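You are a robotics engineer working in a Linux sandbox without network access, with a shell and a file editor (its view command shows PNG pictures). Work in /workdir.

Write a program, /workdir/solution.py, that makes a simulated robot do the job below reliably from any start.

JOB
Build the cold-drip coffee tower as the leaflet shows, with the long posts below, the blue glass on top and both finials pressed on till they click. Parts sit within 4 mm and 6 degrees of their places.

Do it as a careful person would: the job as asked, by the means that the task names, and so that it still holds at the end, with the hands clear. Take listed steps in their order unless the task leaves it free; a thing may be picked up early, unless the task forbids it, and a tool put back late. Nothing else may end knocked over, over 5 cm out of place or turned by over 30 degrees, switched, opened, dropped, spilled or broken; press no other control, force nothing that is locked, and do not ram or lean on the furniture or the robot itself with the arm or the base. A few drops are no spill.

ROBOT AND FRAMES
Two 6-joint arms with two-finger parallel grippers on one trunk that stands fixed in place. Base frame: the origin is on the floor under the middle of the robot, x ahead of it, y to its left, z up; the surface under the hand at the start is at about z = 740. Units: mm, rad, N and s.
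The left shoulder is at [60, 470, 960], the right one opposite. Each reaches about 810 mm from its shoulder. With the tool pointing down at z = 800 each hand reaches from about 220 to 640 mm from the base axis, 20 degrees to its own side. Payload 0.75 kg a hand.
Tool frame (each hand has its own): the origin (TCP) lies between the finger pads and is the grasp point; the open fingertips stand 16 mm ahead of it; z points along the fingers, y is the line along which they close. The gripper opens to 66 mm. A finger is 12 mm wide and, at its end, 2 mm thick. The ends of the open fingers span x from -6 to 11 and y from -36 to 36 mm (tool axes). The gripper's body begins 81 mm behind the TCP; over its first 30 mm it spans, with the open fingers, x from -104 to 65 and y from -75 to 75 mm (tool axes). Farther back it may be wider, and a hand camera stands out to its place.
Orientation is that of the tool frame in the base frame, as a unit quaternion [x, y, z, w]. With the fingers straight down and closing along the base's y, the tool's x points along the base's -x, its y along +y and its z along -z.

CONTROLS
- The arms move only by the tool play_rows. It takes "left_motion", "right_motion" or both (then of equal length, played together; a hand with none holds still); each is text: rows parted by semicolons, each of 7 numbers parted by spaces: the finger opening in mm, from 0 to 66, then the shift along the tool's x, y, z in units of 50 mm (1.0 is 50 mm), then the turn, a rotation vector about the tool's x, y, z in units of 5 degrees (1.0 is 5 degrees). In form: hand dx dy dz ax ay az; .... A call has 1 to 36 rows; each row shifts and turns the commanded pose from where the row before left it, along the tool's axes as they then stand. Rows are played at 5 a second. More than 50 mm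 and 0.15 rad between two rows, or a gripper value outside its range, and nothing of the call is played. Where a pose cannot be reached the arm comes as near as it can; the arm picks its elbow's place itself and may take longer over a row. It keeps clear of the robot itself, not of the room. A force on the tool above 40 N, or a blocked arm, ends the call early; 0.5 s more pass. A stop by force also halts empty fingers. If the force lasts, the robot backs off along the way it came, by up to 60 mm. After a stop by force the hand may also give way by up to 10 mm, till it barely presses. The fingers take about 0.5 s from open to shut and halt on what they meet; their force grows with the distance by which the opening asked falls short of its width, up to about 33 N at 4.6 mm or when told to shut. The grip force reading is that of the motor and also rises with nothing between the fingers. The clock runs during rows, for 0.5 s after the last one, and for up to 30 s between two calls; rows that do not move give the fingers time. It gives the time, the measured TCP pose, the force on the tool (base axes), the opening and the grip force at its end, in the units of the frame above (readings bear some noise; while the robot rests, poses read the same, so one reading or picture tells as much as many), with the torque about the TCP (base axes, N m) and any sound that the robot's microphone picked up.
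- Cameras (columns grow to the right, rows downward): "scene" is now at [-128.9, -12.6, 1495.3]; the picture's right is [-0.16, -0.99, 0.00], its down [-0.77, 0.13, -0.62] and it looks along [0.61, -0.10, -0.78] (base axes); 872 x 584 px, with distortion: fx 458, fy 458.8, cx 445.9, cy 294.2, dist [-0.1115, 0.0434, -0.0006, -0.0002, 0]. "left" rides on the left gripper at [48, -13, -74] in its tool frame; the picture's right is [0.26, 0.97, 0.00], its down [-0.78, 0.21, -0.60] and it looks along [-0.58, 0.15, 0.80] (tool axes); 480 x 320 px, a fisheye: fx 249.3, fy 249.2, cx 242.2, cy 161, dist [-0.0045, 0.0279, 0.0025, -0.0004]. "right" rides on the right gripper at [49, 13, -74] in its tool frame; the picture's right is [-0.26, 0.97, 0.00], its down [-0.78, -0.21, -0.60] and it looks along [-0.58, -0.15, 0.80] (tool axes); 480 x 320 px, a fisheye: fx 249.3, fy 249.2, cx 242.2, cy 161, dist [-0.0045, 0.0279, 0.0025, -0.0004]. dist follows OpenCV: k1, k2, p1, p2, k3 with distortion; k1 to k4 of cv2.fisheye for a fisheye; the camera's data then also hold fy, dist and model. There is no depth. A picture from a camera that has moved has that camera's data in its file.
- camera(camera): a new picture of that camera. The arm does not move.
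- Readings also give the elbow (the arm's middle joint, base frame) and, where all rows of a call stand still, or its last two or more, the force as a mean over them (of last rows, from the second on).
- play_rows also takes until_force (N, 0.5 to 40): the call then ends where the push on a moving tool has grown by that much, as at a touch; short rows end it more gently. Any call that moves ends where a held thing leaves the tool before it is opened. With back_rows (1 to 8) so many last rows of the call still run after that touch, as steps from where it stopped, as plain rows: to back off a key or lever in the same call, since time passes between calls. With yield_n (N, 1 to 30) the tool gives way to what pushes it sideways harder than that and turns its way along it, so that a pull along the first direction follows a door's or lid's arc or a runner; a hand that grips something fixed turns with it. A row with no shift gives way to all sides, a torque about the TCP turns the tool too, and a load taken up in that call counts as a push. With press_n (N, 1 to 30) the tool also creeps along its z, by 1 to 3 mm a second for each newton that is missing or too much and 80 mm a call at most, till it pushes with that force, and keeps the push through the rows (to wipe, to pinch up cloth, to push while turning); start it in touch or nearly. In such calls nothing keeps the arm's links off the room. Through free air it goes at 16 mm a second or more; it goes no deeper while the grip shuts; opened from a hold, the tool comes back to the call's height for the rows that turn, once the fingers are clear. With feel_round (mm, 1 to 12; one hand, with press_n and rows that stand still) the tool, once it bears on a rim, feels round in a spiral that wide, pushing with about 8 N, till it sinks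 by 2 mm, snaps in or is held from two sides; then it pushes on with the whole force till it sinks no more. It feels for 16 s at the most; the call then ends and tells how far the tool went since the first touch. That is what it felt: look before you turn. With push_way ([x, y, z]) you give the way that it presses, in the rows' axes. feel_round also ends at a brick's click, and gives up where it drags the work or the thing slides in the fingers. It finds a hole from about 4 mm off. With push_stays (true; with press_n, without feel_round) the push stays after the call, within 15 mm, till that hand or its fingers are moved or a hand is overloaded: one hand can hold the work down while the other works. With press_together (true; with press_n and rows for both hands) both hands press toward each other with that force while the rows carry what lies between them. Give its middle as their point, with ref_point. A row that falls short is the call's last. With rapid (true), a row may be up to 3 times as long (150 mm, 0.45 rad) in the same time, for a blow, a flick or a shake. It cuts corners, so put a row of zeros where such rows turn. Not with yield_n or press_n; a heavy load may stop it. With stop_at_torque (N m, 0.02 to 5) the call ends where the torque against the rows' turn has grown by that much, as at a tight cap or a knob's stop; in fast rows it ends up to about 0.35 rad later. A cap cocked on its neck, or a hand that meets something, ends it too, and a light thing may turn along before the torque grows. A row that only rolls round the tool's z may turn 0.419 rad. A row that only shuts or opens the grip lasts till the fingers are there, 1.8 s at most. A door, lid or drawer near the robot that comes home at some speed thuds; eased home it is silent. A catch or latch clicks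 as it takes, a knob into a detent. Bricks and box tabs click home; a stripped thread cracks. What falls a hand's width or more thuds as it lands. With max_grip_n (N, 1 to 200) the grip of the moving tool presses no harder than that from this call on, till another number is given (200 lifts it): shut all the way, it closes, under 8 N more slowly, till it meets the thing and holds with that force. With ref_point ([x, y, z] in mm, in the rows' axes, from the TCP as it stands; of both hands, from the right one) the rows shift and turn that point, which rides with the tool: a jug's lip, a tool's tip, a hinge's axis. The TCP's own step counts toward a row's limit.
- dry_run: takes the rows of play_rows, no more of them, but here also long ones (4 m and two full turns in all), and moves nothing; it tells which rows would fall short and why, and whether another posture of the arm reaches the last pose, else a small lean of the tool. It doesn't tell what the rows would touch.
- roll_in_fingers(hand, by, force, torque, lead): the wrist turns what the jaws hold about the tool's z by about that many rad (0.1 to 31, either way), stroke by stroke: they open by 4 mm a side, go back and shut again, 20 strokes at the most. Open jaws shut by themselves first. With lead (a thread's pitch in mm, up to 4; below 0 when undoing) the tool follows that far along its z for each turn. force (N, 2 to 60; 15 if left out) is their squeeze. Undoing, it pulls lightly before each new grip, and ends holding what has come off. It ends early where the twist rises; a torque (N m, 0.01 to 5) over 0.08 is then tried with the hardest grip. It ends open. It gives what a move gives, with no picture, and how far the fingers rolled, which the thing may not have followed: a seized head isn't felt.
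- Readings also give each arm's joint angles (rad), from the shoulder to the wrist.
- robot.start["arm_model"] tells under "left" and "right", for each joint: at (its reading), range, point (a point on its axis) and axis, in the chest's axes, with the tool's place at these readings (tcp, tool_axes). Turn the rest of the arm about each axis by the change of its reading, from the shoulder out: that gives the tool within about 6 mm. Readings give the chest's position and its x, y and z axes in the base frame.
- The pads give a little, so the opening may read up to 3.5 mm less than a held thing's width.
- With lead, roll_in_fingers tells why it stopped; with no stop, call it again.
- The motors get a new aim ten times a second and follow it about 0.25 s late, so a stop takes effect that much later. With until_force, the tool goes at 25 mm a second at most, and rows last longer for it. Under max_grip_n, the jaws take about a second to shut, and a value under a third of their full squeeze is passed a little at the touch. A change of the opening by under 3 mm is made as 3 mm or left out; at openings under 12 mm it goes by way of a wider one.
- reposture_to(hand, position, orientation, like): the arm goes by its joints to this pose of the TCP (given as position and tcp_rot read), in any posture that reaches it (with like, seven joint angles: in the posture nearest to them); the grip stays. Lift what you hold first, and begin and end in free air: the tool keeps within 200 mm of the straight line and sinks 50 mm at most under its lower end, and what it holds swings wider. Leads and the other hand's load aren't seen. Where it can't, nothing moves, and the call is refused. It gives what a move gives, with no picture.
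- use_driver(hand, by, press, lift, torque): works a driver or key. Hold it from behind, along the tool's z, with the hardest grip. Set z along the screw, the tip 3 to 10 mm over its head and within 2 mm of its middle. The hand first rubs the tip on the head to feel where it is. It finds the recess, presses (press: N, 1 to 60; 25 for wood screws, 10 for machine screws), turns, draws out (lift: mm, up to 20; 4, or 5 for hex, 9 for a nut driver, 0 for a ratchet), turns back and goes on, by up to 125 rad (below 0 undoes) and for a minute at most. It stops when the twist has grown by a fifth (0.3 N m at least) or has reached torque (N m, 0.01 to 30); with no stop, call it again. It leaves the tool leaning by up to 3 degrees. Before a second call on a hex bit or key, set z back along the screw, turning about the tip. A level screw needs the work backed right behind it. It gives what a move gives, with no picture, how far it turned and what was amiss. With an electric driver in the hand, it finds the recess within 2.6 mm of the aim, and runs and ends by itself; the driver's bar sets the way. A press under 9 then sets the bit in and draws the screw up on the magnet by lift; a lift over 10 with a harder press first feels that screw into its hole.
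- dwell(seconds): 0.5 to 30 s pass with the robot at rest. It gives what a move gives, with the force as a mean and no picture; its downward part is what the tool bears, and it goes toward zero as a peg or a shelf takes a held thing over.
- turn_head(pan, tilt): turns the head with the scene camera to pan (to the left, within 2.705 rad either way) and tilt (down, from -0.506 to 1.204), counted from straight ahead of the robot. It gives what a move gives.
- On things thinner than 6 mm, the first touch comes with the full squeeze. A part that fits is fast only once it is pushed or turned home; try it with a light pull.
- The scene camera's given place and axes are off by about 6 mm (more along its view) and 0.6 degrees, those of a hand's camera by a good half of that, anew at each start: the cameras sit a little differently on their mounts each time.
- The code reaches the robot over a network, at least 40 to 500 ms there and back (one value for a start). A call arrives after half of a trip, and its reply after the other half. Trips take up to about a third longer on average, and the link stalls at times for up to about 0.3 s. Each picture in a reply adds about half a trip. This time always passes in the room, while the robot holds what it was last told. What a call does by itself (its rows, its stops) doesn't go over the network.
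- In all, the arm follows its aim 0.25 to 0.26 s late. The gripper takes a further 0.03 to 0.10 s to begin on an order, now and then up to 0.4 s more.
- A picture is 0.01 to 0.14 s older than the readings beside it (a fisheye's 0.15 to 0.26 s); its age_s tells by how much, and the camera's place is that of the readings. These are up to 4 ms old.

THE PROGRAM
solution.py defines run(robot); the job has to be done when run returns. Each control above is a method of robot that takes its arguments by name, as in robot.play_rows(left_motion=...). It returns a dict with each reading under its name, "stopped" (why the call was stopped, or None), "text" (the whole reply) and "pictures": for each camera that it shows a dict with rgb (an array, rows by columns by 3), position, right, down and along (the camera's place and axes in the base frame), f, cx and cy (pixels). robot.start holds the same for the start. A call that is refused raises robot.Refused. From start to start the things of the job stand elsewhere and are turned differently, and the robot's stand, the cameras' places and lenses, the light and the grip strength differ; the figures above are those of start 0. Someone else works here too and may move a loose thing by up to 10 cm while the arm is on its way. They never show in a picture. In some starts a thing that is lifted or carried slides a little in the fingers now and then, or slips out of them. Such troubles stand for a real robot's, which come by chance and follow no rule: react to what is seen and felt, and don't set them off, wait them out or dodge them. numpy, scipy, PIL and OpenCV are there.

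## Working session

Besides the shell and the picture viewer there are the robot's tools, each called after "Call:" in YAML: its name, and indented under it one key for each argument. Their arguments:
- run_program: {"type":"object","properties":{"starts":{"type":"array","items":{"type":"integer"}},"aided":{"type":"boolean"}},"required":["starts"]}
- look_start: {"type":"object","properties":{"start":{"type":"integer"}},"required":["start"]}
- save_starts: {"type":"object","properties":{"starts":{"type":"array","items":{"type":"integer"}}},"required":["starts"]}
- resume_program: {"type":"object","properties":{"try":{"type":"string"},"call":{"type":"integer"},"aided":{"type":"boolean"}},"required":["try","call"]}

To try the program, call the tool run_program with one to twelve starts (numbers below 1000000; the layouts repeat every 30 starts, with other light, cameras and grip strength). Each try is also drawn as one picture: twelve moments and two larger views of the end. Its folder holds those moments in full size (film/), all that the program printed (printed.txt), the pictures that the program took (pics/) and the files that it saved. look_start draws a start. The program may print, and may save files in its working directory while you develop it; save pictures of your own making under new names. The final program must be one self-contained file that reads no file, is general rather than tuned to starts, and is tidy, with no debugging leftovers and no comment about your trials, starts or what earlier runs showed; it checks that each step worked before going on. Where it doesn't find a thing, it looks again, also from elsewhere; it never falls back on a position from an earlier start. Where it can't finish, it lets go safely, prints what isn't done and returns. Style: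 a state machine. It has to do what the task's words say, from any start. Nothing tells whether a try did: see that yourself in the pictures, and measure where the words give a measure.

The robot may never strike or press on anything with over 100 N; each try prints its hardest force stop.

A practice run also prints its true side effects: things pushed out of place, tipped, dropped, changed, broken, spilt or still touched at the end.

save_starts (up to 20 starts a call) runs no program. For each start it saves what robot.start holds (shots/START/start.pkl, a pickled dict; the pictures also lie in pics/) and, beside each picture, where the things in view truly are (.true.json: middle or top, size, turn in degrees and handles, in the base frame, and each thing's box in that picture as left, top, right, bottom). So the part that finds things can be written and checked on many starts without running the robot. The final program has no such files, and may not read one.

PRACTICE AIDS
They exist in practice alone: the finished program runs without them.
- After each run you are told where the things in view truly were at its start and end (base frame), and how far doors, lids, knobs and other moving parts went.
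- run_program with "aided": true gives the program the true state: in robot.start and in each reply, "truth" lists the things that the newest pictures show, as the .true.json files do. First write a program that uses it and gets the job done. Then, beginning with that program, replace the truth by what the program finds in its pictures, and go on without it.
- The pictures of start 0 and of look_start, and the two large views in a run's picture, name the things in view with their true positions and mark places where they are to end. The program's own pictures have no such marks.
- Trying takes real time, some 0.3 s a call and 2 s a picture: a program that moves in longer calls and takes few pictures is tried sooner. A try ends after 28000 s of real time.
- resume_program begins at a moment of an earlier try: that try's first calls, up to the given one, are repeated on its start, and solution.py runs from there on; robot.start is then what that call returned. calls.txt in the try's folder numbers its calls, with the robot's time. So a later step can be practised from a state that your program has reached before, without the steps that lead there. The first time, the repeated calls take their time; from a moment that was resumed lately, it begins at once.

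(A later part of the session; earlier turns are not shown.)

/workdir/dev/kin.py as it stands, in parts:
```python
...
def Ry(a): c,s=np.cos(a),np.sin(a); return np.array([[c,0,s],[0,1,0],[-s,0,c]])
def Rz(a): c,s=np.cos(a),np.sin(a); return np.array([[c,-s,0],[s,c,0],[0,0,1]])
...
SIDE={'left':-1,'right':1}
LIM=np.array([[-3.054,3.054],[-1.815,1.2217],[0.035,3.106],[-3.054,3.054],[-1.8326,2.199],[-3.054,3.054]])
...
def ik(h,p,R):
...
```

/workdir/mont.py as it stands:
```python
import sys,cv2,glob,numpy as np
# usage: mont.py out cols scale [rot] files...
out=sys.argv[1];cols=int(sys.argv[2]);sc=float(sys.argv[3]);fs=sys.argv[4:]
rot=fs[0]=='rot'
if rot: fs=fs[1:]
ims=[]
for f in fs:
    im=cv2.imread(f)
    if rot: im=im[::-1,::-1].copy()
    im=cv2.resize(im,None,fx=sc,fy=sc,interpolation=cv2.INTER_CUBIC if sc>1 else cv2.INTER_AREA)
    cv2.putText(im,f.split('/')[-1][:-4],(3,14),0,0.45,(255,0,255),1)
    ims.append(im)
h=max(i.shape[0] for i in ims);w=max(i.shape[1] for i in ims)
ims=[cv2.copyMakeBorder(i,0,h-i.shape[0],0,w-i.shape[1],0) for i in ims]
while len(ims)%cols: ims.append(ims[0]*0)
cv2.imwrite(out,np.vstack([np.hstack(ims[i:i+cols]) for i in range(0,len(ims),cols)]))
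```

```bash
cd /workdir; cat $(ls -d runs/*/ | tail -1)printed.txt | cut -c1-150 | sed 's/  */ /g'
```

```text
1 left cmd [ 300. 450. 1000.] err [-1. -2. -2.3] rot [-0.8 0.8 0. ] F [4.7, 0.1, 1.3] w 66.0 0.0 None 3.5 
arr t 5.6 cmd [ 520. -130. 900.] pos [ 516.5 -132.4 900.6] dq [ 4.1 -10.1 10.6 -17.8 10.1 20. ] F [-6.0, -3.6, 1.0]
dwell t 7.3 cmd [ 520. -130. 900.] pos [ 516.9 -132. 900.8] dq [ 4.1 -9.1 10.6 -17.8 8.1 20. ] F [-4.6, -3.4, 0.7]
dwell t 9.0 cmd [ 520. -130. 900.] pos [ 517.1 -131.9 900.9] dq [ 4.1 -9.1 8.6 -17.8 7.1 20. ] F [-3.7, -2.8, 0.7]
dwell t 10.7 cmd [ 520. -130. 900.] pos [ 517.3 -131.7 901. ] dq [ 4.1 -9.1 8.6 -17.8 7.1 20. ] F [-3.2, -2.0, 0.8]
dwell t 12.4 cmd [ 520. -130. 900.] pos [ 517.9 -131.7 901.2] dq [ 4.1 -7.1 6.6 -17.8 7.1 20. ] F [-3.7, -2.3, 0.7]
ax2 t 13.3 cmd [ 520. -130. 898.] pos [ 518.2 -131.1 899.3] dq [ 4.1 -5.8 4.1 -17.6 8.4 19.7] F [-4.7, -2.9, 1.7]
ax2 t 14.2 cmd [ 520. -130. 896.] pos [ 518.9 -130.8 899.7] dq [ 4.1 -8.6 1.6 -18.4 8.7 19.5] F [-0.9, -1.6, 1.7]
ax2 t 15.2 cmd [ 520. -130. 894.] pos [ 519.3 -130.4 897.2] dq [ 4.1 -6.4 -0.9 -18.2 9.9 19.2] F [-2.3, -1.3, 2.2]
ax2 t 16.1 cmd [ 520. -130. 892.] pos [ 519.5 -130.5 895.5] dq [ 4.1 -6.3 -3.3 -18. 12.2 19. ] F [-2.5, -2.3, 2.6]
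ax2 t 16.9 cmd [ 520. -130. 890.] pos [ 520.2 -129.9 895.6] dq [ 4.1 -9.2 -5.6 -17.8 12.4 16.8] F [-0.4, -0.8, 2.4]
ax2 t 17.9 cmd [ 520. -130. 888.] pos [ 520.5 -129.6 892.5] dq [ 4.1 -5.1 -7.9 -17.6 11.6 16.5] F [-0.8, -0.9, 2.9]
ax2 t 18.8 cmd [ 520. -130. 886.] pos [ 520.7 -129.3 891. ] dq [ 4.1 -4. -10.2 -17.4 15.8 16.3] F [-1.4, -1.4, 2.2]
ax2 t 19.7 cmd [ 520. -130. 884.] pos [ 520.8 -129.3 889.7] dq [ 4.1 -5. -10.4 -17.2 14. 16. ] F [0.9, 1.1, 2.4]
ax2 t 20.6 cmd [ 520. -130. 886.] pos [ 520.7 -129.4 889.4] dq [ 4.1 -2. -6.2 -17.4 8.8 16.3] F [1.1, 0.8, 1.7]
ax2 t 21.5 cmd [ 520. -130. 888.] pos [ 520.6 -129.5 889.2] dq [ 4.1 0.9 -3.9 -17.6 3.6 16.5] F [0.0, 0.1, 0.4]
ax2 t 22.4 cmd [ 520. -130. 890.] pos [ 519.6 -130.3 888.4] dq [ 4.1 3.8 -1.6 -17.8 5.4 16.8] F [-0.7, -0.2, -1.4]
ax2 t 23.3 cmd [ 520. -130. 892.] pos [ 518.9 -130.9 888.1] dq [ 4.1 6.7 0.7 -18. 5.2 17. ] F [-1.5, -2.1, -1.5]
ax2 t 24.2 cmd [ 520. -130. 894.] pos [ 518.6 -131.1 888. ] dq [ 4.1 9.6 3.1 -18.2 2.9 17.2] F [-1.7, -1.5, -1.6]
ax2 t 25.1 cmd [ 520. -130. 896.] pos [ 518. -131.5 887.6] dq [ 4.1 12.4 3.6 -18.4 3.7 16.5] F [-1.8, -1.7, -1.9]
ax2 t 26.0 cmd [ 520. -130. 898.] pos [ 517.7 -131.9 887.6] dq [ 4.1 13.2 6.1 -18.6 1.4 16.7] F [2.0, 2.0, -2.6]
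ax2 t 26.9 cmd [ 520. -130. 900.] pos [ 517.3 -132.4 887.6] dq [ 4.1 15.9 8.6 -18.8 1.1 17. ] F [2.9, 1.9, -2.3]
ax2 t 27.9 cmd [ 520. -130. 902.] pos [ 517.1 -132.7 888.1] dq [ 4.1 18.7 9.2 -19. 1.8 15.2] F [0.0, 0.4, -3.5]
ax2 t 28.8 cmd [ 520. -130. 904.] pos [ 517.8 -132.4 889.8] dq [ 2.1 21.4 6.8 -18.2 1.4 13.4] F [0.5, 0.1, -3.8]
ax2 t 29.7 cmd [ 520. -130. 906.] pos [ 517.7 -132.7 891.6] dq [ 2.1 22. 4.5 -18.3 4.1 13.7] F [0.5, 0.8, -3.4]
ax2 t 30.6 cmd [ 520. -130. 908.] pos [ 517.6 -132.8 893.3] dq [ 2.1 21.7 5.3 -18.5 4.7 13.9] F [0.4, 1.5, -3.0]
ax2 t 31.5 cmd [ 520. -130. 906.] pos [ 518.1 -132.7 894.3] dq [ 2.1 19. 0.5 -18.3 11.1 13.7] F [0.8, 0.7, -3.3]
ax2 t 32.4 cmd [ 520. -130. 904.] pos [ 518.4 -132.5 894.7] dq [ 2.1 16.4 -3.2 -18.2 15.4 13.4] F [2.6, 1.2, -2.1]
ax2 t 33.3 cmd [ 520. -130. 902.] pos [ 519.6 -130.8 895.8] dq [ 2.1 13.7 -5.8 -11. 9.8 6.2] F [4.7, 3.3, 0.2]
ax2 t 34.2 cmd [ 520. -130. 900.] pos [ 519.9 -130.6 895.6] dq [ 2.1 8.9 -5.4 -10.8 10.1 6. ] F [4.0, 2.5, -0.6]
ax0 t 35.1 cmd [ 518. -130. 900.] pos [ 518.9 -131.2 894.1] dq [-0.5 13.9 -9. -8.5 10.6 3.9] F [4.8, 4.7, -0.7]
ax0 t 36.0 cmd [ 516. -130. 900.] pos [ 517.2 -132. 891.5] dq [ -3. 18.9 -10.5 -7.2 12.1 4.7] F [6.1, 4.4, -0.7]
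ax0 t 37.0 cmd [ 514. -130. 900.] pos [ 515.3 -131.5 889.9] dq [ -1.6 23.8 -11.9 -6.8 11.5 4.5] F [7.2, 3.7, -1.5]
ax0 t 37.9 cmd [ 512. -130. 900.] pos [ 514.3 -131.6 889. ] dq [ -3.2 28.7 -16.3 -6.4 14.9 3.2] F [7.5, 6.8, -1.4]
ax0 t 38.8 cmd [ 510. -130. 900.] pos [ 511.4 -131.5 888.4] dq [ -1.8 26.6 -12.6 -7. 11.2 3.9] F [8.7, 4.4, -1.8]
ax0 t 39.7 cmd [ 508. -130. 900.] pos [ 509.3 -131.3 888.2] dq [ -1.5 27.4 -10.8 -8.5 7.5 6.5] F [7.7, 5.1, -1.9]
ax0 t 40.6 cmd [ 506. -130. 900.] pos [ 507.9 -132. 888.6] dq [ -4.1 25.2 -12. -6. 9.8 2.1] F [8.0, 5.8, -2.0]
ax0 t 41.6 cmd [ 504. -130. 900.] pos [ 505.5 -132.4 889.3] dq [-4.8 23. -9.1 -5.5 11. 1.6] F [7.5, 5.0, -2.3]
ax0 t 42.6 cmd [ 506. -130. 900.] pos [ 505.4 -132.4 889.5] dq [-0.1 18.2 -1. -8. 7.8 6.1] F [4.5, 3.9, -1.4]
ax0 t 43.5 cmd [ 508. -130. 900.] pos [ 505.5 -132.4 889.7] dq [ 0.5 13.4 7.2 -10.5 4.5 8.5] F [-0.7, -0.4, -3.3]
ax0 t 44.4 cmd [ 510. -130. 900.] pos [ 508.1 -130.5 894.2] dq [ 3.2 7.6 3.4 -11. 3.2 10.9] F [-3.7, -1.2, -1.5]
ax0 t 45.3 cmd [ 512. -130. 900.] pos [ 509.6 -130.6 895.6] dq [ 3.8 2.7 5.7 -11.4 0.9 12.2] F [-3.5, -2.3, -1.5]
ax0 t 46.2 cmd [ 514. -130. 900.] pos [ 511.2 -130.4 897.8] dq [ 4.4 -2.2 7.1 -11.8 1.5 11.5] F [-4.9, -3.5, 0.2]
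ax0 t 47.1 cmd [ 516. -130. 900.] pos [ 515.1 -130.3 900.9] dq [ 4. -4.1 3.5 -11.2 1.1 9.7] F [-5.1, -4.3, 0.0]
ax0 t 48.0 cmd [ 518. -130. 900.] pos [ 516.8 -131. 902.1] dq [ 1.5 -7.1 5. -9.5 3.6 6.9] F [-5.5, -3.6, 0.6]
ax0 t 48.9 cmd [ 520. -130. 900.] pos [ 519.1 -130. 902.3] dq [ 4.1 -5.1 -0.4 -11.8 5.1 10. ] F [-6.1, -4.2, 0.2]
ax0 t 49.8 cmd [ 522. -130. 900.] pos [ 521.6 -130.8 902.7] dq [ 1.6 -7.1 1.2 -11. 4.5 8. ] F [-4.9, -4.6, -0.4]
ax0 t 50.8 cmd [ 524. -130. 900.] pos [ 523.1 -129.7 901.6] dq [ 4.1 -3.1 -0.1 -13.2 4.9 12. ] F [-6.4, -5.1, 0.3]
ax0 t 51.7 cmd [ 526. -130. 900.] pos [ 524.4 -129.2 901.3] dq [ 6.6 -4.2 1.7 -13.4 3.3 15. ] F [-5.5, -4.7, -0.3]
ax0 t 52.6 cmd [ 528. -130. 900.] pos [ 526.8 -129.7 902.2] dq [ 3.1 -6.3 1.6 -12.6 4.6 11.9] F [-6.5, -4.2, 0.0]
ax0 t 53.5 cmd [ 526. -130. 900.] pos [ 527. -129.5 902.1] dq [ 0.6 0.8 -9.3 -8.4 9.3 8. ] F [-0.4, -0.9, 1.2]
ax0 t 54.4 cmd [ 524. -130. 900.] pos [ 525.8 -130.8 899.5] dq [ -1.9 5.9 -11.1 -8.2 11.9 5. ] F [3.4, 2.4, 1.2]
ax0 t 55.3 cmd [ 522. -130. 900.] pos [ 523.3 -131.7 896. ] dq [-2.4 10.9 -8.8 -7. 11.5 5. ] F [5.6, 2.1, 0.2]
ax0 t 56.2 cmd [ 520. -130. 900.] pos [ 520.7 -131.9 892.7] dq [-0.9 15.9 -7.4 -6.8 10.1 4. ] F [5.9, 3.9, -0.6]
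ax1 t 57.1 cmd [ 520. -132. 900.] pos [ 519.9 -132.2 891.4] dq [ 2.5 19.7 -7.8 -9.6 9.8 9.1] F [5.8, 4.8, -0.8]
ax1 t 58.0 cmd [ 520. -134. 900.] pos [ 519.1 -133.2 890.1] dq [ 5.9 23.4 -11.1 -12.4 12.5 13.3] F [7.2, 5.4, -1.0]
ax1 t 58.9 cmd [ 520. -136. 900.] pos [ 518.8 -135.8 888.6] dq [ 3.3 23. -8.4 -12.2 11.2 12.6] F [7.1, 5.7, -1.2]
ax1 t 59.8 cmd [ 520. -138. 900.] pos [ 518.2 -137.5 888.6] dq [ 5.8 23.7 -7.6 -13.1 10.9 12.9] F [7.7, 6.5, -2.0]
ax1 t 60.8 cmd [ 520. -140. 900.] pos [ 519.1 -139.9 888.3] dq [ 3.2 23.3 -6.8 -11.1 9.5 9.3] F [6.9, 6.4, -2.9]
ax1 t 61.7 cmd [ 520. -142. 900.] pos [ 519. -140.7 890. ] dq [ 5.7 23.9 -11.9 -12. 12. 13.7] F [7.7, 6.3, -1.8]
ax1 t 62.6 cmd [ 520. -144. 900.] pos [ 519. -142.7 889.4] dq [ 5.2 23.4 -12. -13. 11.6 13.2] F [7.9, 5.8, -1.8]
ax1 t 63.5 cmd [ 520. -146. 900.] pos [ 519.6 -146.7 889.5] dq [ 1.8 22. -8. -9.1 10.1 8.7] F [7.4, 5.6, -1.9]
ax1 t 64.4 cmd [ 520. -144. 900.] pos [ 519.5 -146.7 889.6] dq [-1.8 18.4 -2. -6. 7.6 5.2] F [3.2, 2.5, -3.1]
ax1 t 65.3 cmd [ 520. -142. 900.] pos [ 519.2 -144.8 890.7] dq [-1.3 12.9 2.1 -7. 5. 4.7] F [-1.1, -1.7, -2.3]
ax1 t 66.3 cmd [ 520. -140. 900.] pos [ 518.9 -142.6 892.6] dq [-1.8 9.3 3.2 -7.1 6.5 4.3] F [-0.8, -1.3, -2.6]
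ax1 t 67.2 cmd [ 520. -138. 900.] pos [ 520.3 -140.2 896.1] dq [-1.2 5.7 0.4 -6.1 4.9 2.9] F [-3.6, -3.2, -1.6]
ax1 t 68.1 cmd [ 520. -136. 900.] pos [ 519.5 -138.4 896.2] dq [-1.7 2. 5.6 -6.2 2.2 4.6] F [-3.8, -2.9, -1.1]
ax1 t 69.0 cmd [ 520. -134. 900.] pos [ 519.8 -136.5 898.5] dq [-1.1 -1.6 4.9 -7.4 1.5 6.3] F [-4.5, -2.8, -1.1]
ax1 t 69.9 cmd [ 520. -132. 900.] pos [ 520.1 -134.8 900.6] dq [-3.5 -5.3 4.2 -6.6 2.8 4.1] F [-5.6, -3.7, -0.4]
ax1 t 70.9 cmd [ 520. -130. 900.] pos [ 520.5 -132.8 902. ] dq [-2.9 -7.1 3.6 -6.8 3.1 3. ] F [-5.4, -3.7, 0.0]
ax1 t 71.8 cmd [ 520. -128. 900.] pos [ 521. -131.3 902.4] dq [-4.3 -6.8 3.1 -6. 4.3 0.9] F [-4.4, -3.4, 0.5]
ax1 t 72.7 cmd [ 520. -126. 900.] pos [ 520.7 -128.9 902.1] dq [-2.7 -5.6 2.6 -6.3 4.5 2.8] F [-5.0, -4.8, -0.2]
ax1 t 73.6 cmd [ 520. -124. 900.] pos [ 520.8 -126.4 901.7] dq [-3. -6.4 2.2 -5.6 5.6 2.8] F [-6.3, -4.3, -0.6]
ax1 t 74.6 cmd [ 520. -122. 900.] pos [ 520.3 -125.9 900.4] dq [-4.4 -6.2 6.8 -5. 2.7 -0.1] F [-5.6, -5.4, -0.3]
ax1 t 75.5 cmd [ 520. -124. 900.] pos [ 520.4 -125.8 900.5] dq [-1. -2.4 0.2 -7.6 5.6 4.8] F [-3.4, -3.5, -0.6]
ax1 t 76.4 cmd [ 520. -126. 900.] pos [ 520.4 -125.8 900.4] dq [ 2.3 3.4 -6.4 -10.3 8.5 6.8] F [0.7, 0.0, 0.6]
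ax1 t 77.3 cmd [ 520. -128. 900.] pos [ 520.9 -126.9 900.2] dq [ 2.7 7.2 -12.9 -11. 11.3 9.9] F [3.2, 2.9, 1.0]
ax1 t 78.2 cmd [ 520. -130. 900.] pos [ 520.1 -127.7 898.1] dq [ 6.1 10.9 -12.4 -13.8 14.1 13. ] F [3.4, 3.4, 1.6]
up t 80.5 cmd [ 520. -130. 900.] pos [ 519.7 -131.8 885.9] dq [ 0.1 25.9 -5.4 -11.8 7.1 8. ] F [0.3, 0.9, -4.2]
dither0 t 82.6 cmd [ 520. -130. 900.] pos [ 520.6 -130.6 891.3] dq [ 0.1 17.9 -5.4 -11.8 3.1 3. ] F [6.5, 4.5, -1.1]
up t 85.0 cmd [ 520. -130. 900.] pos [ 518.4 -132.8 884.4] dq [ 0.1 24.9 5.6 -13.8 -1.9 10. ] F [0.4, 0.7, -4.2]
dither1 t 88.5 cmd [ 520. -130. 900.] pos [ 521.5 -131.2 892.9] dq [-0.9 17.9 -8.4 -8.8 7.1 4. ] F [-0.2, 0.3, -2.3]
up t 90.9 cmd [ 520. -130. 900.] pos [ 517.9 -133.8 885.7] dq [-0.9 18.9 10.6 -8.8 -3.9 3. ] F [1.6, 0.3, -3.4]
dither2 t 95.8 cmd [ 520. -130. 900.] pos [ 519.2 -131.2 894.6] dq [ 0.1 8.9 -0.4 -1.8 5.1 -3. ] F [-2.2, -1.0, -1.5]
```

```bash
cd /workdir; cat > dev/head1.py <<'E'
import time,pickle,sys
np.set_printoptions(precision=1,suppress=True,linewidth=200)
def rv(R): return Rot.from_matrix(R).as_rotvec()
def rm(v): return Rot.from_rotvec(v).as_matrix()
def pose(r,h): return np.array(r[h+'_position'],float), Rot.from_quat(r[h+'_tcp_rot']).as_matrix()
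def ori(yaw=0,pitch=0,spin=0):
    return Rz(np.radians(yaw))@Ry(np.pi-np.radians(pitch))@Rz(np.radians(spin))
def azim(h,p): return np.degrees(np.arctan2(p[1]+470*SIDE[h],p[0]-60))
def okq(q): return q is not None and np.all(q>LIM[:,0]+.03) and np.all(q<LIM[:,1]-.03) and q[4]>0.15 and q[2]>0.35
def line(a,b,step=30,astep=0.12):
    dv=rv(a[1].T@b[1]); n=int(max(1,np.ceil(np.linalg.norm(b[0]-a[0])/step),np.ceil(np.linalg.norm(dv)/astep)))
    return [(a[0]+(b[0]-a[0])*i/n,a[1]@rm(dv*i/n)) for i in range(1,n+1)]
def torows(a,poses,g):
    out=[]
    for b in poses:
        out.append(' '.join('%.4f'%x for x in [g,*(a[1].T@(b[0]-a[0])/50),*(np.degrees(rv(a[1].T@b[1]))/5)])); a=b
    return out
class D:
    def __init__(s,robot):
        s.robot=robot;s.r=robot.start;s.cmd={h:pose(s.r,h) for h in ('left','right')};s.g={h:s.r[h+'_gripper_width'] if s.r[h+'_grip_force']<3 else 0 for h in SIDE};s.log=[];s.n=0
        s.g={h:min(66,v) for h,v in s.g.items()}
        s.f=open('out.txt','w');s.truth=s.r.get('truth')
    def pr(s,*a): print(*a,file=s.f,flush=True)
    def extra(s,r): return {k:v for k,v in r.items() if not k.startswith(('left_','right_','chest','head','text','truth','pictures','clock','stops so')) and 'allow' not in k and v is not None}
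    def play(s,h,poses,g=None,wait=0,quiet=False,**kw):
        if g is not None: s.g[h]=g
        poses=list(poses); poses+=[poses[-1] if poses else s.cmd[h]]*wait
        for i in range(0,len(poses),36):
            ch=poses[i:i+36]
            r=s.r=s.robot.play_rows(**{h+'_motion':';'.join(torows(s.cmd[h],ch,s.g[h]))},**kw);s.n+=1
            s.cmd[h]=ch[-1]; ex=s.extra(r)
            s.log.append(dict(kind='go',h=h,cmd=s.cmd[h],r=r,n=s.n))
            q,Q=pose(r,h)
            if not quiet or ex: s.pr(s.n,h,'at',q,'err',q-ch[-1][0],'rot',np.degrees(rv(Q@ch[-1][1].T)),'F',r[h+'_wrist_force'],'w',r[h+'_gripper_width'],r[h+'_grip_force'],'t',r['clock'],ex or '')
            if r['stopped'] or any('reach' in k for k in ex): s.cmd[h]=(q,Q); break
        return r
    def go(s,h,p,R=None,step=30,**kw):
        R=s.cmd[h][1] if R is None else R
        ps=line(s.cmd[h],(np.array(p,float),R),step)
        if not all(okq(ik(h,*x)) for x in ps): s.pr('UNREACH',h,p,[ik(h,*x) for x in ps if not okq(ik(h,*x))][0]); return None
        return s.play(h,ps,**kw)
    def exact(s,h,p,R,n=4,tol=1.0,**kw):
        p=np.array(p,float)
        if s.go(h,p,R,quiet=True,**kw) is None: return None
        for i in range(n):
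            q,Q=pose(s.r,h)
            if np.linalg.norm(p-q)<tol: break
            s.go(h,s.cmd[h][0]+(p-q),rm(rv(R@Q.T)*0.7)@s.cmd[h][1],quiet=True)
        s.pr(s.n,'exact',h,p,pose(s.r,h)[0]-p)
        return s.r
    def pic(s,c,tag=''):
        r=s.robot.camera(camera=c);s.n+=1
        s.truth=r.get('truth')
        s.log.append(dict(kind='pic',c=c,pic=r['pictures'][c],r=s.r,truth=r.get('truth'),tag=tag,n=s.n))
        cv2.imwrite('v%03d_%s_%s.png'%(s.n,c,tag),r['pictures'][c]['rgb'][...,::-1])
        return r
    def things(s,name): return [t for t in s.truth if name in t['name']]
    def save(s):
        pickle.dump(dict(start=s.robot.start,log=s.log),open('log.pkl','wb'))
import cv2
def run(robot):
    d=D(robot)
    try: main(d,robot)
    finally: d.save()
E
cat > mk.sh <<'E'
#!/bin/bash
cat dev/kin.py dev/head1.py "$@" > solution.py
E
chmod +x mk.sh
cat > dev/e1.py <<'E'
def main(d,robot):
    def view(h,target,pitch,dist,tag,dyaw=0):
        R=ori(azim(h,target)+dyaw,pitch)
        cam=np.array([48,13*SIDE[h],-74.])
        look=np.array([-0.42,-0.08*SIDE[h],0.91]); look/=np.linalg.norm(look)
        p=np.array(target,float)-R@(cam+look*dist)
        if d.go(h,p,R,wait=3): d.pic(h,tag)
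    d.go('left',[300,450,1000],ori())
    for nm,t in (('base',[537,-104,765]),('amber',[386,-93,770]),('filter',[268,-141,775]),('finial',[302,-371,752]),('carafe',[397,-294,780]),('blue',[509,-544,780]),('lid',[609,-340,755])):
        yaw=azim('right',t)
        d.go('right',[t[0]-40,t[1]-20,920],ori(yaw,5))
        tall=nm in('carafe','amber','blue','filter')
        view('right',t,-15 if nm not in('base','lid') else -5,150 if tall or nm=='base' else 120,nm)
        if nm=='base':
            view('right',[545,-173,770],10,120,nm)
            view('right',[545,-173,770],35,130,nm)
            view('right',t,30,200,nm)
        elif nm=='finial': view('right',t,5,115,nm)
        else:
            view('right',t,15,135,nm)
            view('right',t,30,130,nm)
        d.go('right',[t[0]-40,t[1]-20,920],ori(yaw,5))
    # gripper portraits
    d.go('right',[420,-60,980],ori(40,0,0))
    d.go('left',[380,200,1000],ori(-50,40,0),wait=3)
    for sp in (0,45,90,-45,-90):
        d.go('right',[420,-60,980],ori(40,0,sp),wait=3); d.pic('left','grip%d'%sp)
    d.go('right',[420,-60,980],ori(40,0,0),g=0,wait=4); d.pic('right','shut');d.pic('left','shut')
    d.go('left',[300,450,1000],ori())
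    d.pic('scene')
    # push base
    R=ori(35,10)
    d.go('right',[462,-115,860],R); d.exact('right',[462,-115,768],R)
    for i in range(4):
        d.go('right',d.cmd['right'][0]+[22,3,0],step=6,until_force=35)
        d.pic('scene','push'); d.pr(d.things('base'))
    d.go('right',[440,-115,860],R)
    d.pic('scene','push')
E
./mk.sh dev/e1.py
```

```text
(no output)
```

Call:
run_program:
  starts: [0]
  aided: true

```text
start 0: the program ran to its end; ended at 119 s after 82 calls; force stops 0; side effects: none; picture: runs/008_start0/film.png
truly, at the start (base frame, mm): iron tower base middle [537.0, -104.0, 759.0], turned 97.0 degrees; long post middle [537.0, 229.0, 817.0], turned -92.0 degrees; short post middle [533.0, 129.0, 797.0], turned -92.0 degrees; wooden bridge middle [295.0, 121.0, 746.0], turned -94.0 degrees; long post middle [535.0, 179.0, 817.0], turned -92.0 degrees; short post middle [531.0, 79.0, 797.0], turned -92.0 degrees; wooden bridge middle [416.0, 105.0, 746.0], turned -71.0 degrees; small carafe middle [397.0, -294.0, 778.0], turned 38.0 degrees; amber brewing glass middle [386.0, -93.0, 769.0], turned -8.0 degrees; stemmed filter middle [268.0, -141.0, 774.0], turned -63.0 degrees; blue water glass middle [509.0, -544.0, 780.0], turned -85.0 degrees; wooden lid middle [609.0, -340.0, 755.0], turned -76.0 degrees; brass finial middle [302.0, -371.0, 752.0], turned 13.0 degrees; brass finial middle [291.0, -248.0, 752.0], turned 138.0 degrees; coffee tower leaflet middle [790.0, -384.0, 873.0], turned -94.0 degrees; peg board middle [534.0, 154.0, 752.0], turned -92.0 degrees
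truly, at the end (base frame, mm): iron tower base middle [588.0, -82.0, 759.0], turned 93.0 degrees; long post middle [537.0, 229.0, 817.0], turned -92.0 degrees; short post middle [533.0, 129.0, 797.0], turned -92.0 degrees; wooden bridge middle [295.0, 121.0, 746.0], turned -94.0 degrees; long post middle [535.0, 179.0, 817.0], turned -92.0 degrees; short post middle [531.0, 79.0, 797.0], turned -92.0 degrees; wooden bridge middle [416.0, 105.0, 746.0], turned -71.0 degrees; small carafe middle [397.0, -294.0, 778.0], turned 38.0 degrees; amber brewing glass middle [385.0, -92.0, 769.0], turned -8.0 degrees; stemmed filter middle [268.0, -141.0, 774.0], turned -63.0 degrees; blue water glass middle [509.0, -544.0, 780.0], turned -85.0 degrees; wooden lid middle [609.0, -340.0, 755.0], turned -76.0 degrees; brass finial middle [302.0, -371.0, 752.0], turned 13.0 degrees; brass finial middle [291.0, -248.0, 752.0], turned 138.0 degrees; peg board middle [534.0, 154.0, 752.0], turned -92.0 degrees; juice beaker middle [395.0, 755.0, 773.0], turned -90.0 degrees
```

```bash
cd /workdir; R=$(ls -d runs/*/ | tail -1); grep UNREACH $R/out.txt; tail -12 $R/out.txt | cut -c1-330; ls $R | tr '\n' ' '; python3 mont.py pics/a.png 4 1 rot $(ls $R/v*_right_* )
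```

```text
UNREACH right [ 530.3 -110.5  827.8] None
UNREACH right [ 255.7 -165.5  809.7] [ 1.   0.2  2.4  0.   0.1 -0. ]
UNREACH right [ 374.  -309.   814.7] [ 0.5  0.1  2.5  2.   0.  -2. ]
UNREACH right [ 481.6 -542.2  814.7] [-0.2  0.3  2.2  0.   0.1 -0. ]
65 left at [296.  448.7 997.3] err [-4.  -1.3 -2.7] rot [-1.3  0.5 -0.1] F [-3.0, -0.3, -2.8] w 66.0 0.2 t 101.4 
67 right at [ 465.1 -113.2  854. ] err [ 3.1  1.8 -6. ] rot [-1.   0.7 -0.4] F [4.9, 5.0, -1.4] w 0.0 25.9 t 103.5 
72 exact right [ 462. -115.  768.] [-1.8 -2.4 -3.7]
73 right at [ 476.9 -115.4  771. ] err [-5.2  0.3  2.1] rot [-0.8  0.4 -0.6] F [-15.4, -12.1, 9.1] w 0.0 25.8 t 110.3 
[{'name': 'iron tower base', 'centre': [537.0, -104.0, 759.0], 'size': [190.0, 110.0, 38.0], 'yaw': 97.0, 'tilt': 0, 'foot_top_z': [740.0, 778.0]}]
75 right at [ 492.5 -102.3  772.2] err [-11.6  10.4   3.3] rot [-0.5  0.6  1. ] F [-15.9, -9.8, 9.2] w 0.0 25.5 t 112.4 
[{'name': 'iron tower base', 'centre': [553.0, -96.0, 759.0], 'size': [190.0, 110.0, 38.0], 'yaw': 95.0, 'tilt': 0, 'foot_top_z': [740.0, 778.0]}]
77 right at [509.1 -92.4 772.4] err [-17.   17.3   3.5] rot [-0.3  0.6  1.8] F [-13.7, -7.2, 6.4] w 0.0 25.9 t 114.4 
[{'name': 'iron tower base', 'centre': [570.0, -88.0, 759.0], 'size': [190.0, 110.0, 38.0], 'yaw': 94.0, 'tilt': 0, 'foot_top_z': [740.0, 778.0]}]
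79 right at [527.5 -82.9 772.7] err [-20.6  23.8   3.8] rot [-0.1  0.8  2.4] F [-17.5, -8.3, 10.1] w 0.0 26.3 t 116.3 
[{'name': 'iron tower base', 'centre': [588.0, -82.0, 759.0], 'size': [190.0, 110.0, 38.0], 'yaw': 93.0, 'tilt': 0, 'foot_top_z': [740.0, 778.0]}]
81 right at [ 442.  -113.6  850.7] err [ 2.   1.4 -9.3] rot [-1.2  0.6 -0.1] F [6.1, 6.3, -2.6] w 0.0 25.8 t 118.4 
calls.txt film film.png log.pkl out.txt pics printed.txt solution.py v004_right_base.png v006_right_base.png v008_right_base.png v012_right_amber.png v014_right_amber.png v016_right_amber.png v020_right_filter.png v022_right_filter.png v026_right_finial.png v028_right_finial.png v032_right_carafe.png v034_right_carafe.png v038_right_blue.png v040_right_blue.png v044_right_lid.png v046_right_lid.png v048_right_lid.png v053_left_grip0.png v055_left_grip45.png v057_left_grip90.png v059_left_grip-45.png v061_left_grip-90.png v063_right_shut.png v064_left_shut.png v066_scene_.png v074_scene_push.png v076_scene_push.png v078_scene_push.png v080_scene_push.png v082_scene_push.png 
```

View /workdir/pics/a.png

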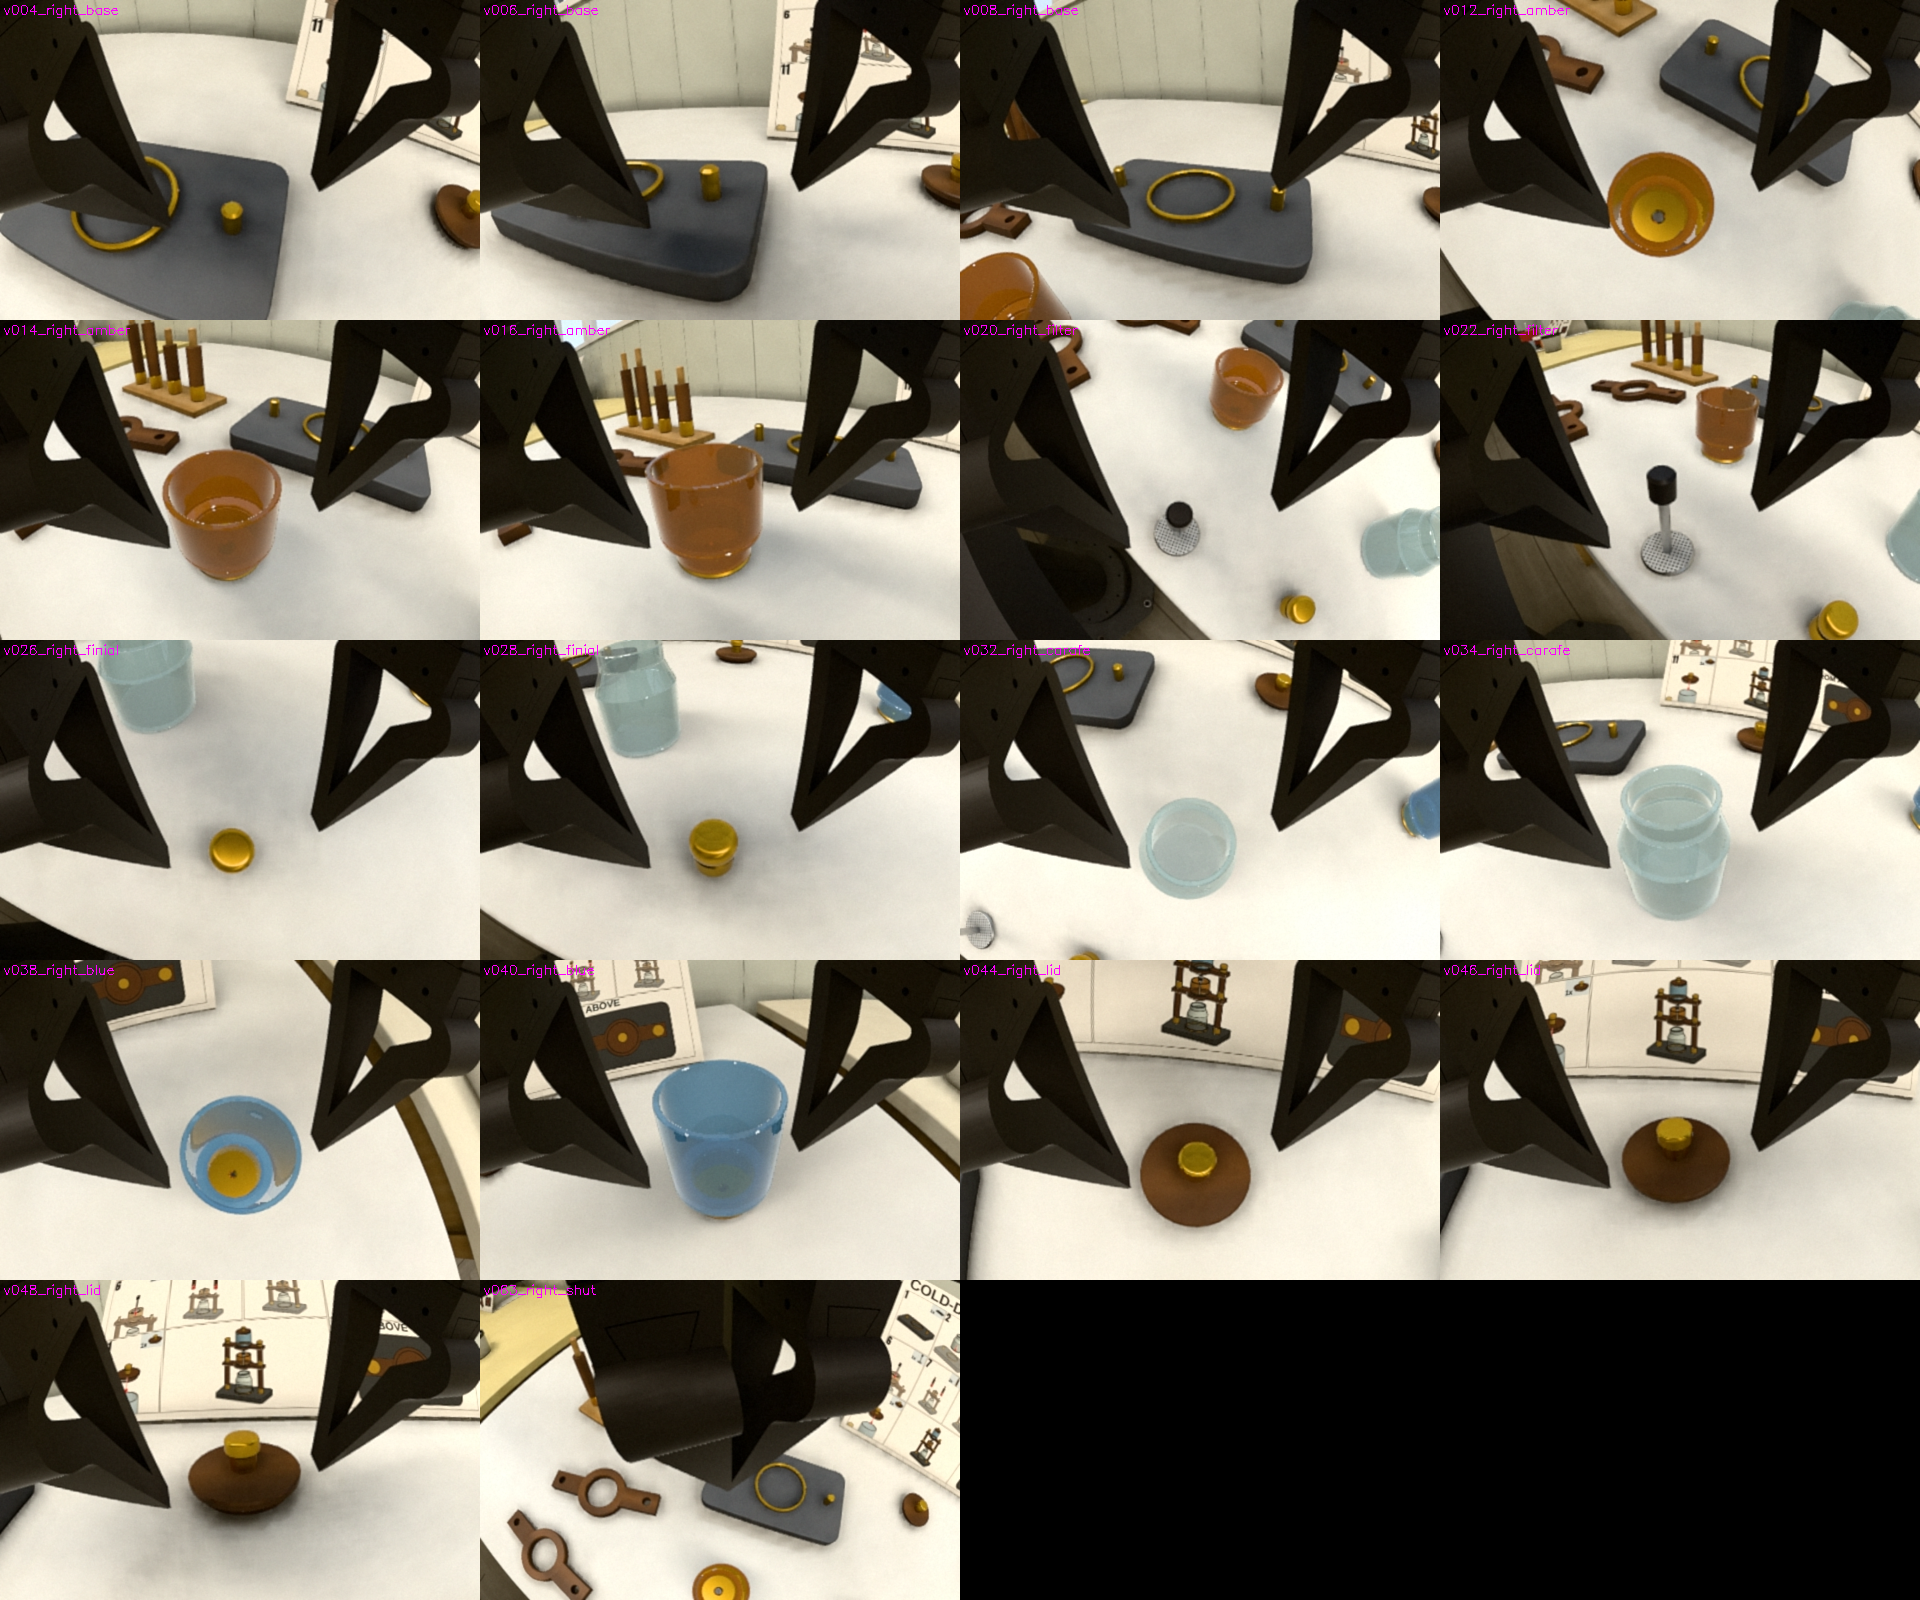

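```bash
cd /workdir; R=runs/008_start0; python3 mont.py pics/a.png 3 1.2 rot $(ls $R/v*_left_* )
```

```text
(no output)
```

View /workdir/pics/a.png

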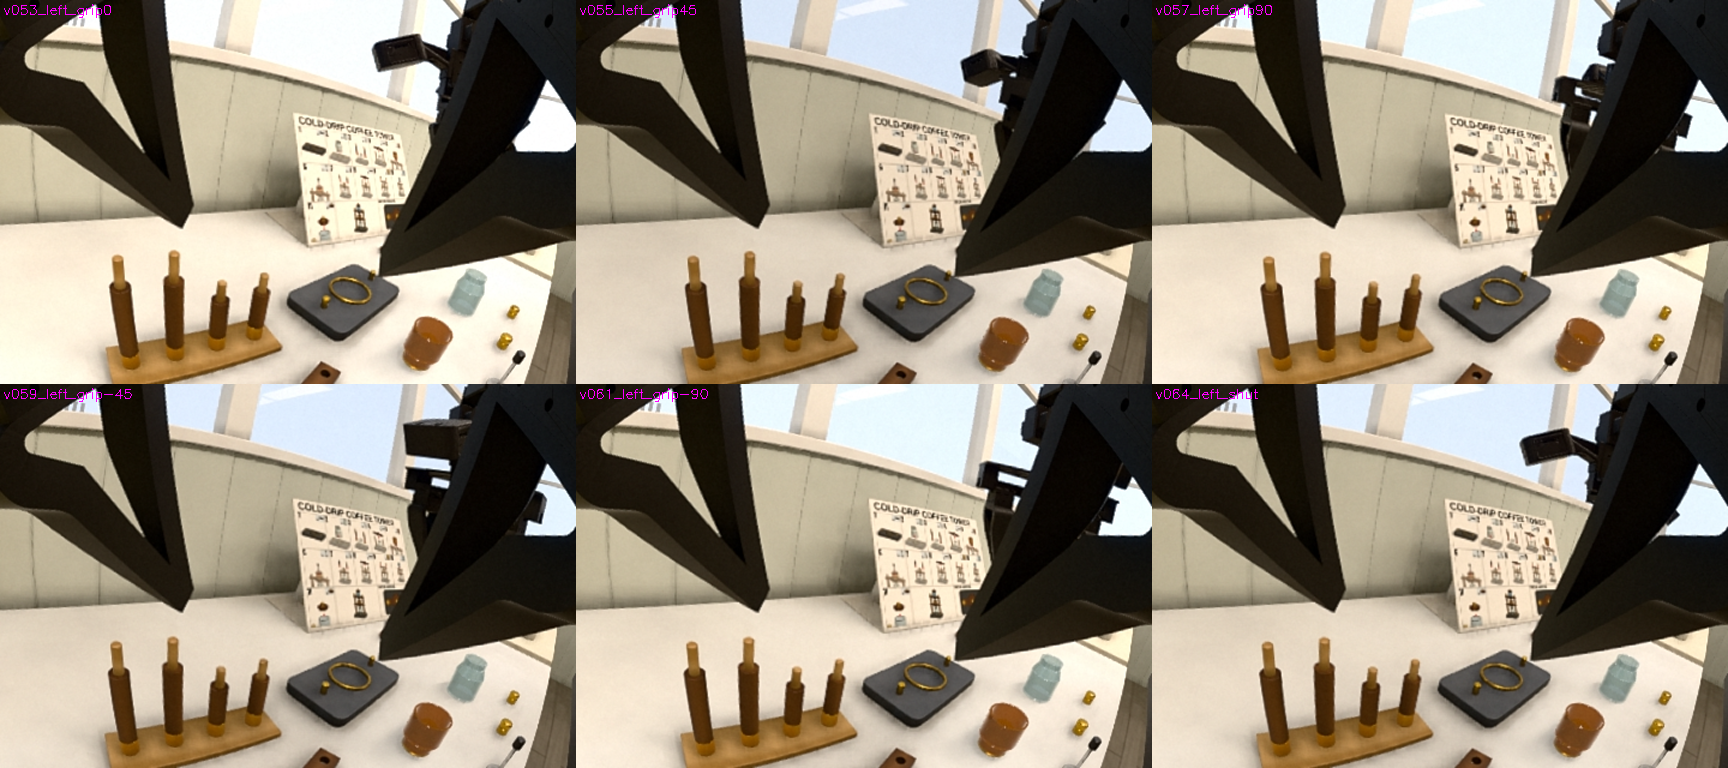

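```bash
cd /workdir; python3 - <<'E'
import cv2,numpy as np,json,collections
R='runs/008_start0/'
L=[('v016_right_amber',225,190,170),('v040_right_blue',240,180,180),('v034_right_carafe',235,200,170),('v022_right_filter',225,200,130),('v028_right_finial',233,207,80),('v048_right_lid',245,195,130),('v006_right_base',230,215,180),('v006_right_base',230,185,60)]
o=[]
for f,x,y,s in L:
    im=cv2.imread(R+f+'.png')[::-1,::-1]
    o.append(cv2.resize(cv2.getRectSubPix(im.copy(),(s,s),(x,y)),(400,400),interpolation=cv2.INTER_CUBIC))
cv2.imwrite('pics/a.png',np.vstack([np.hstack(o[:4]),np.hstack(o[4:])]))
S=collections.defaultdict(set)
for s in range(30):
    for c in('scene','left','right'):
        for t in json.load(open(f'shots/{s}/pics/000_{c}.true.json'))['things']: S[t['name']].add((tuple(t['size']),tuple(t['foot_top_z'])))
for k,v in S.items(): print(k,v)
E
```

```text
iron tower base {((190.0, 110.0, 38.0), (740.0, 778.0))}
long post {((21.0, 20.0, 135.0), (750.0, 885.0))}
short post {((21.0, 20.0, 95.0), (750.0, 845.0))}
wooden bridge {((166.0, 73.0, 12.0), (740.0, 752.0))}
small carafe {((61.0, 61.0, 76.0), (740.0, 816.0))}
amber brewing glass {((57.0, 57.0, 58.0), (740.0, 798.0))}
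stemmed filter {((35.0, 35.0, 68.0), (740.0, 808.0))}
blue water glass {((61.0, 61.0, 80.0), (740.0, 820.0))}
wooden lid {((60.0, 60.0, 30.0), (740.0, 770.0))}
brass finial {((22.0, 22.0, 24.0), (740.0, 764.0))}
coffee tower leaflet {((420.0, 193.0, 265.0), (740.0, 1005.0))}
peg board {((200.0, 60.0, 24.0), (740.0, 764.0))}
juice beaker {((59.0, 59.0, 66.0), (740.0, 806.0))}
strainer cone {((81.0, 81.0, 68.0), (740.0, 808.0))}
auger {((54.0, 54.0, 77.0), (740.0, 817.0))}
```

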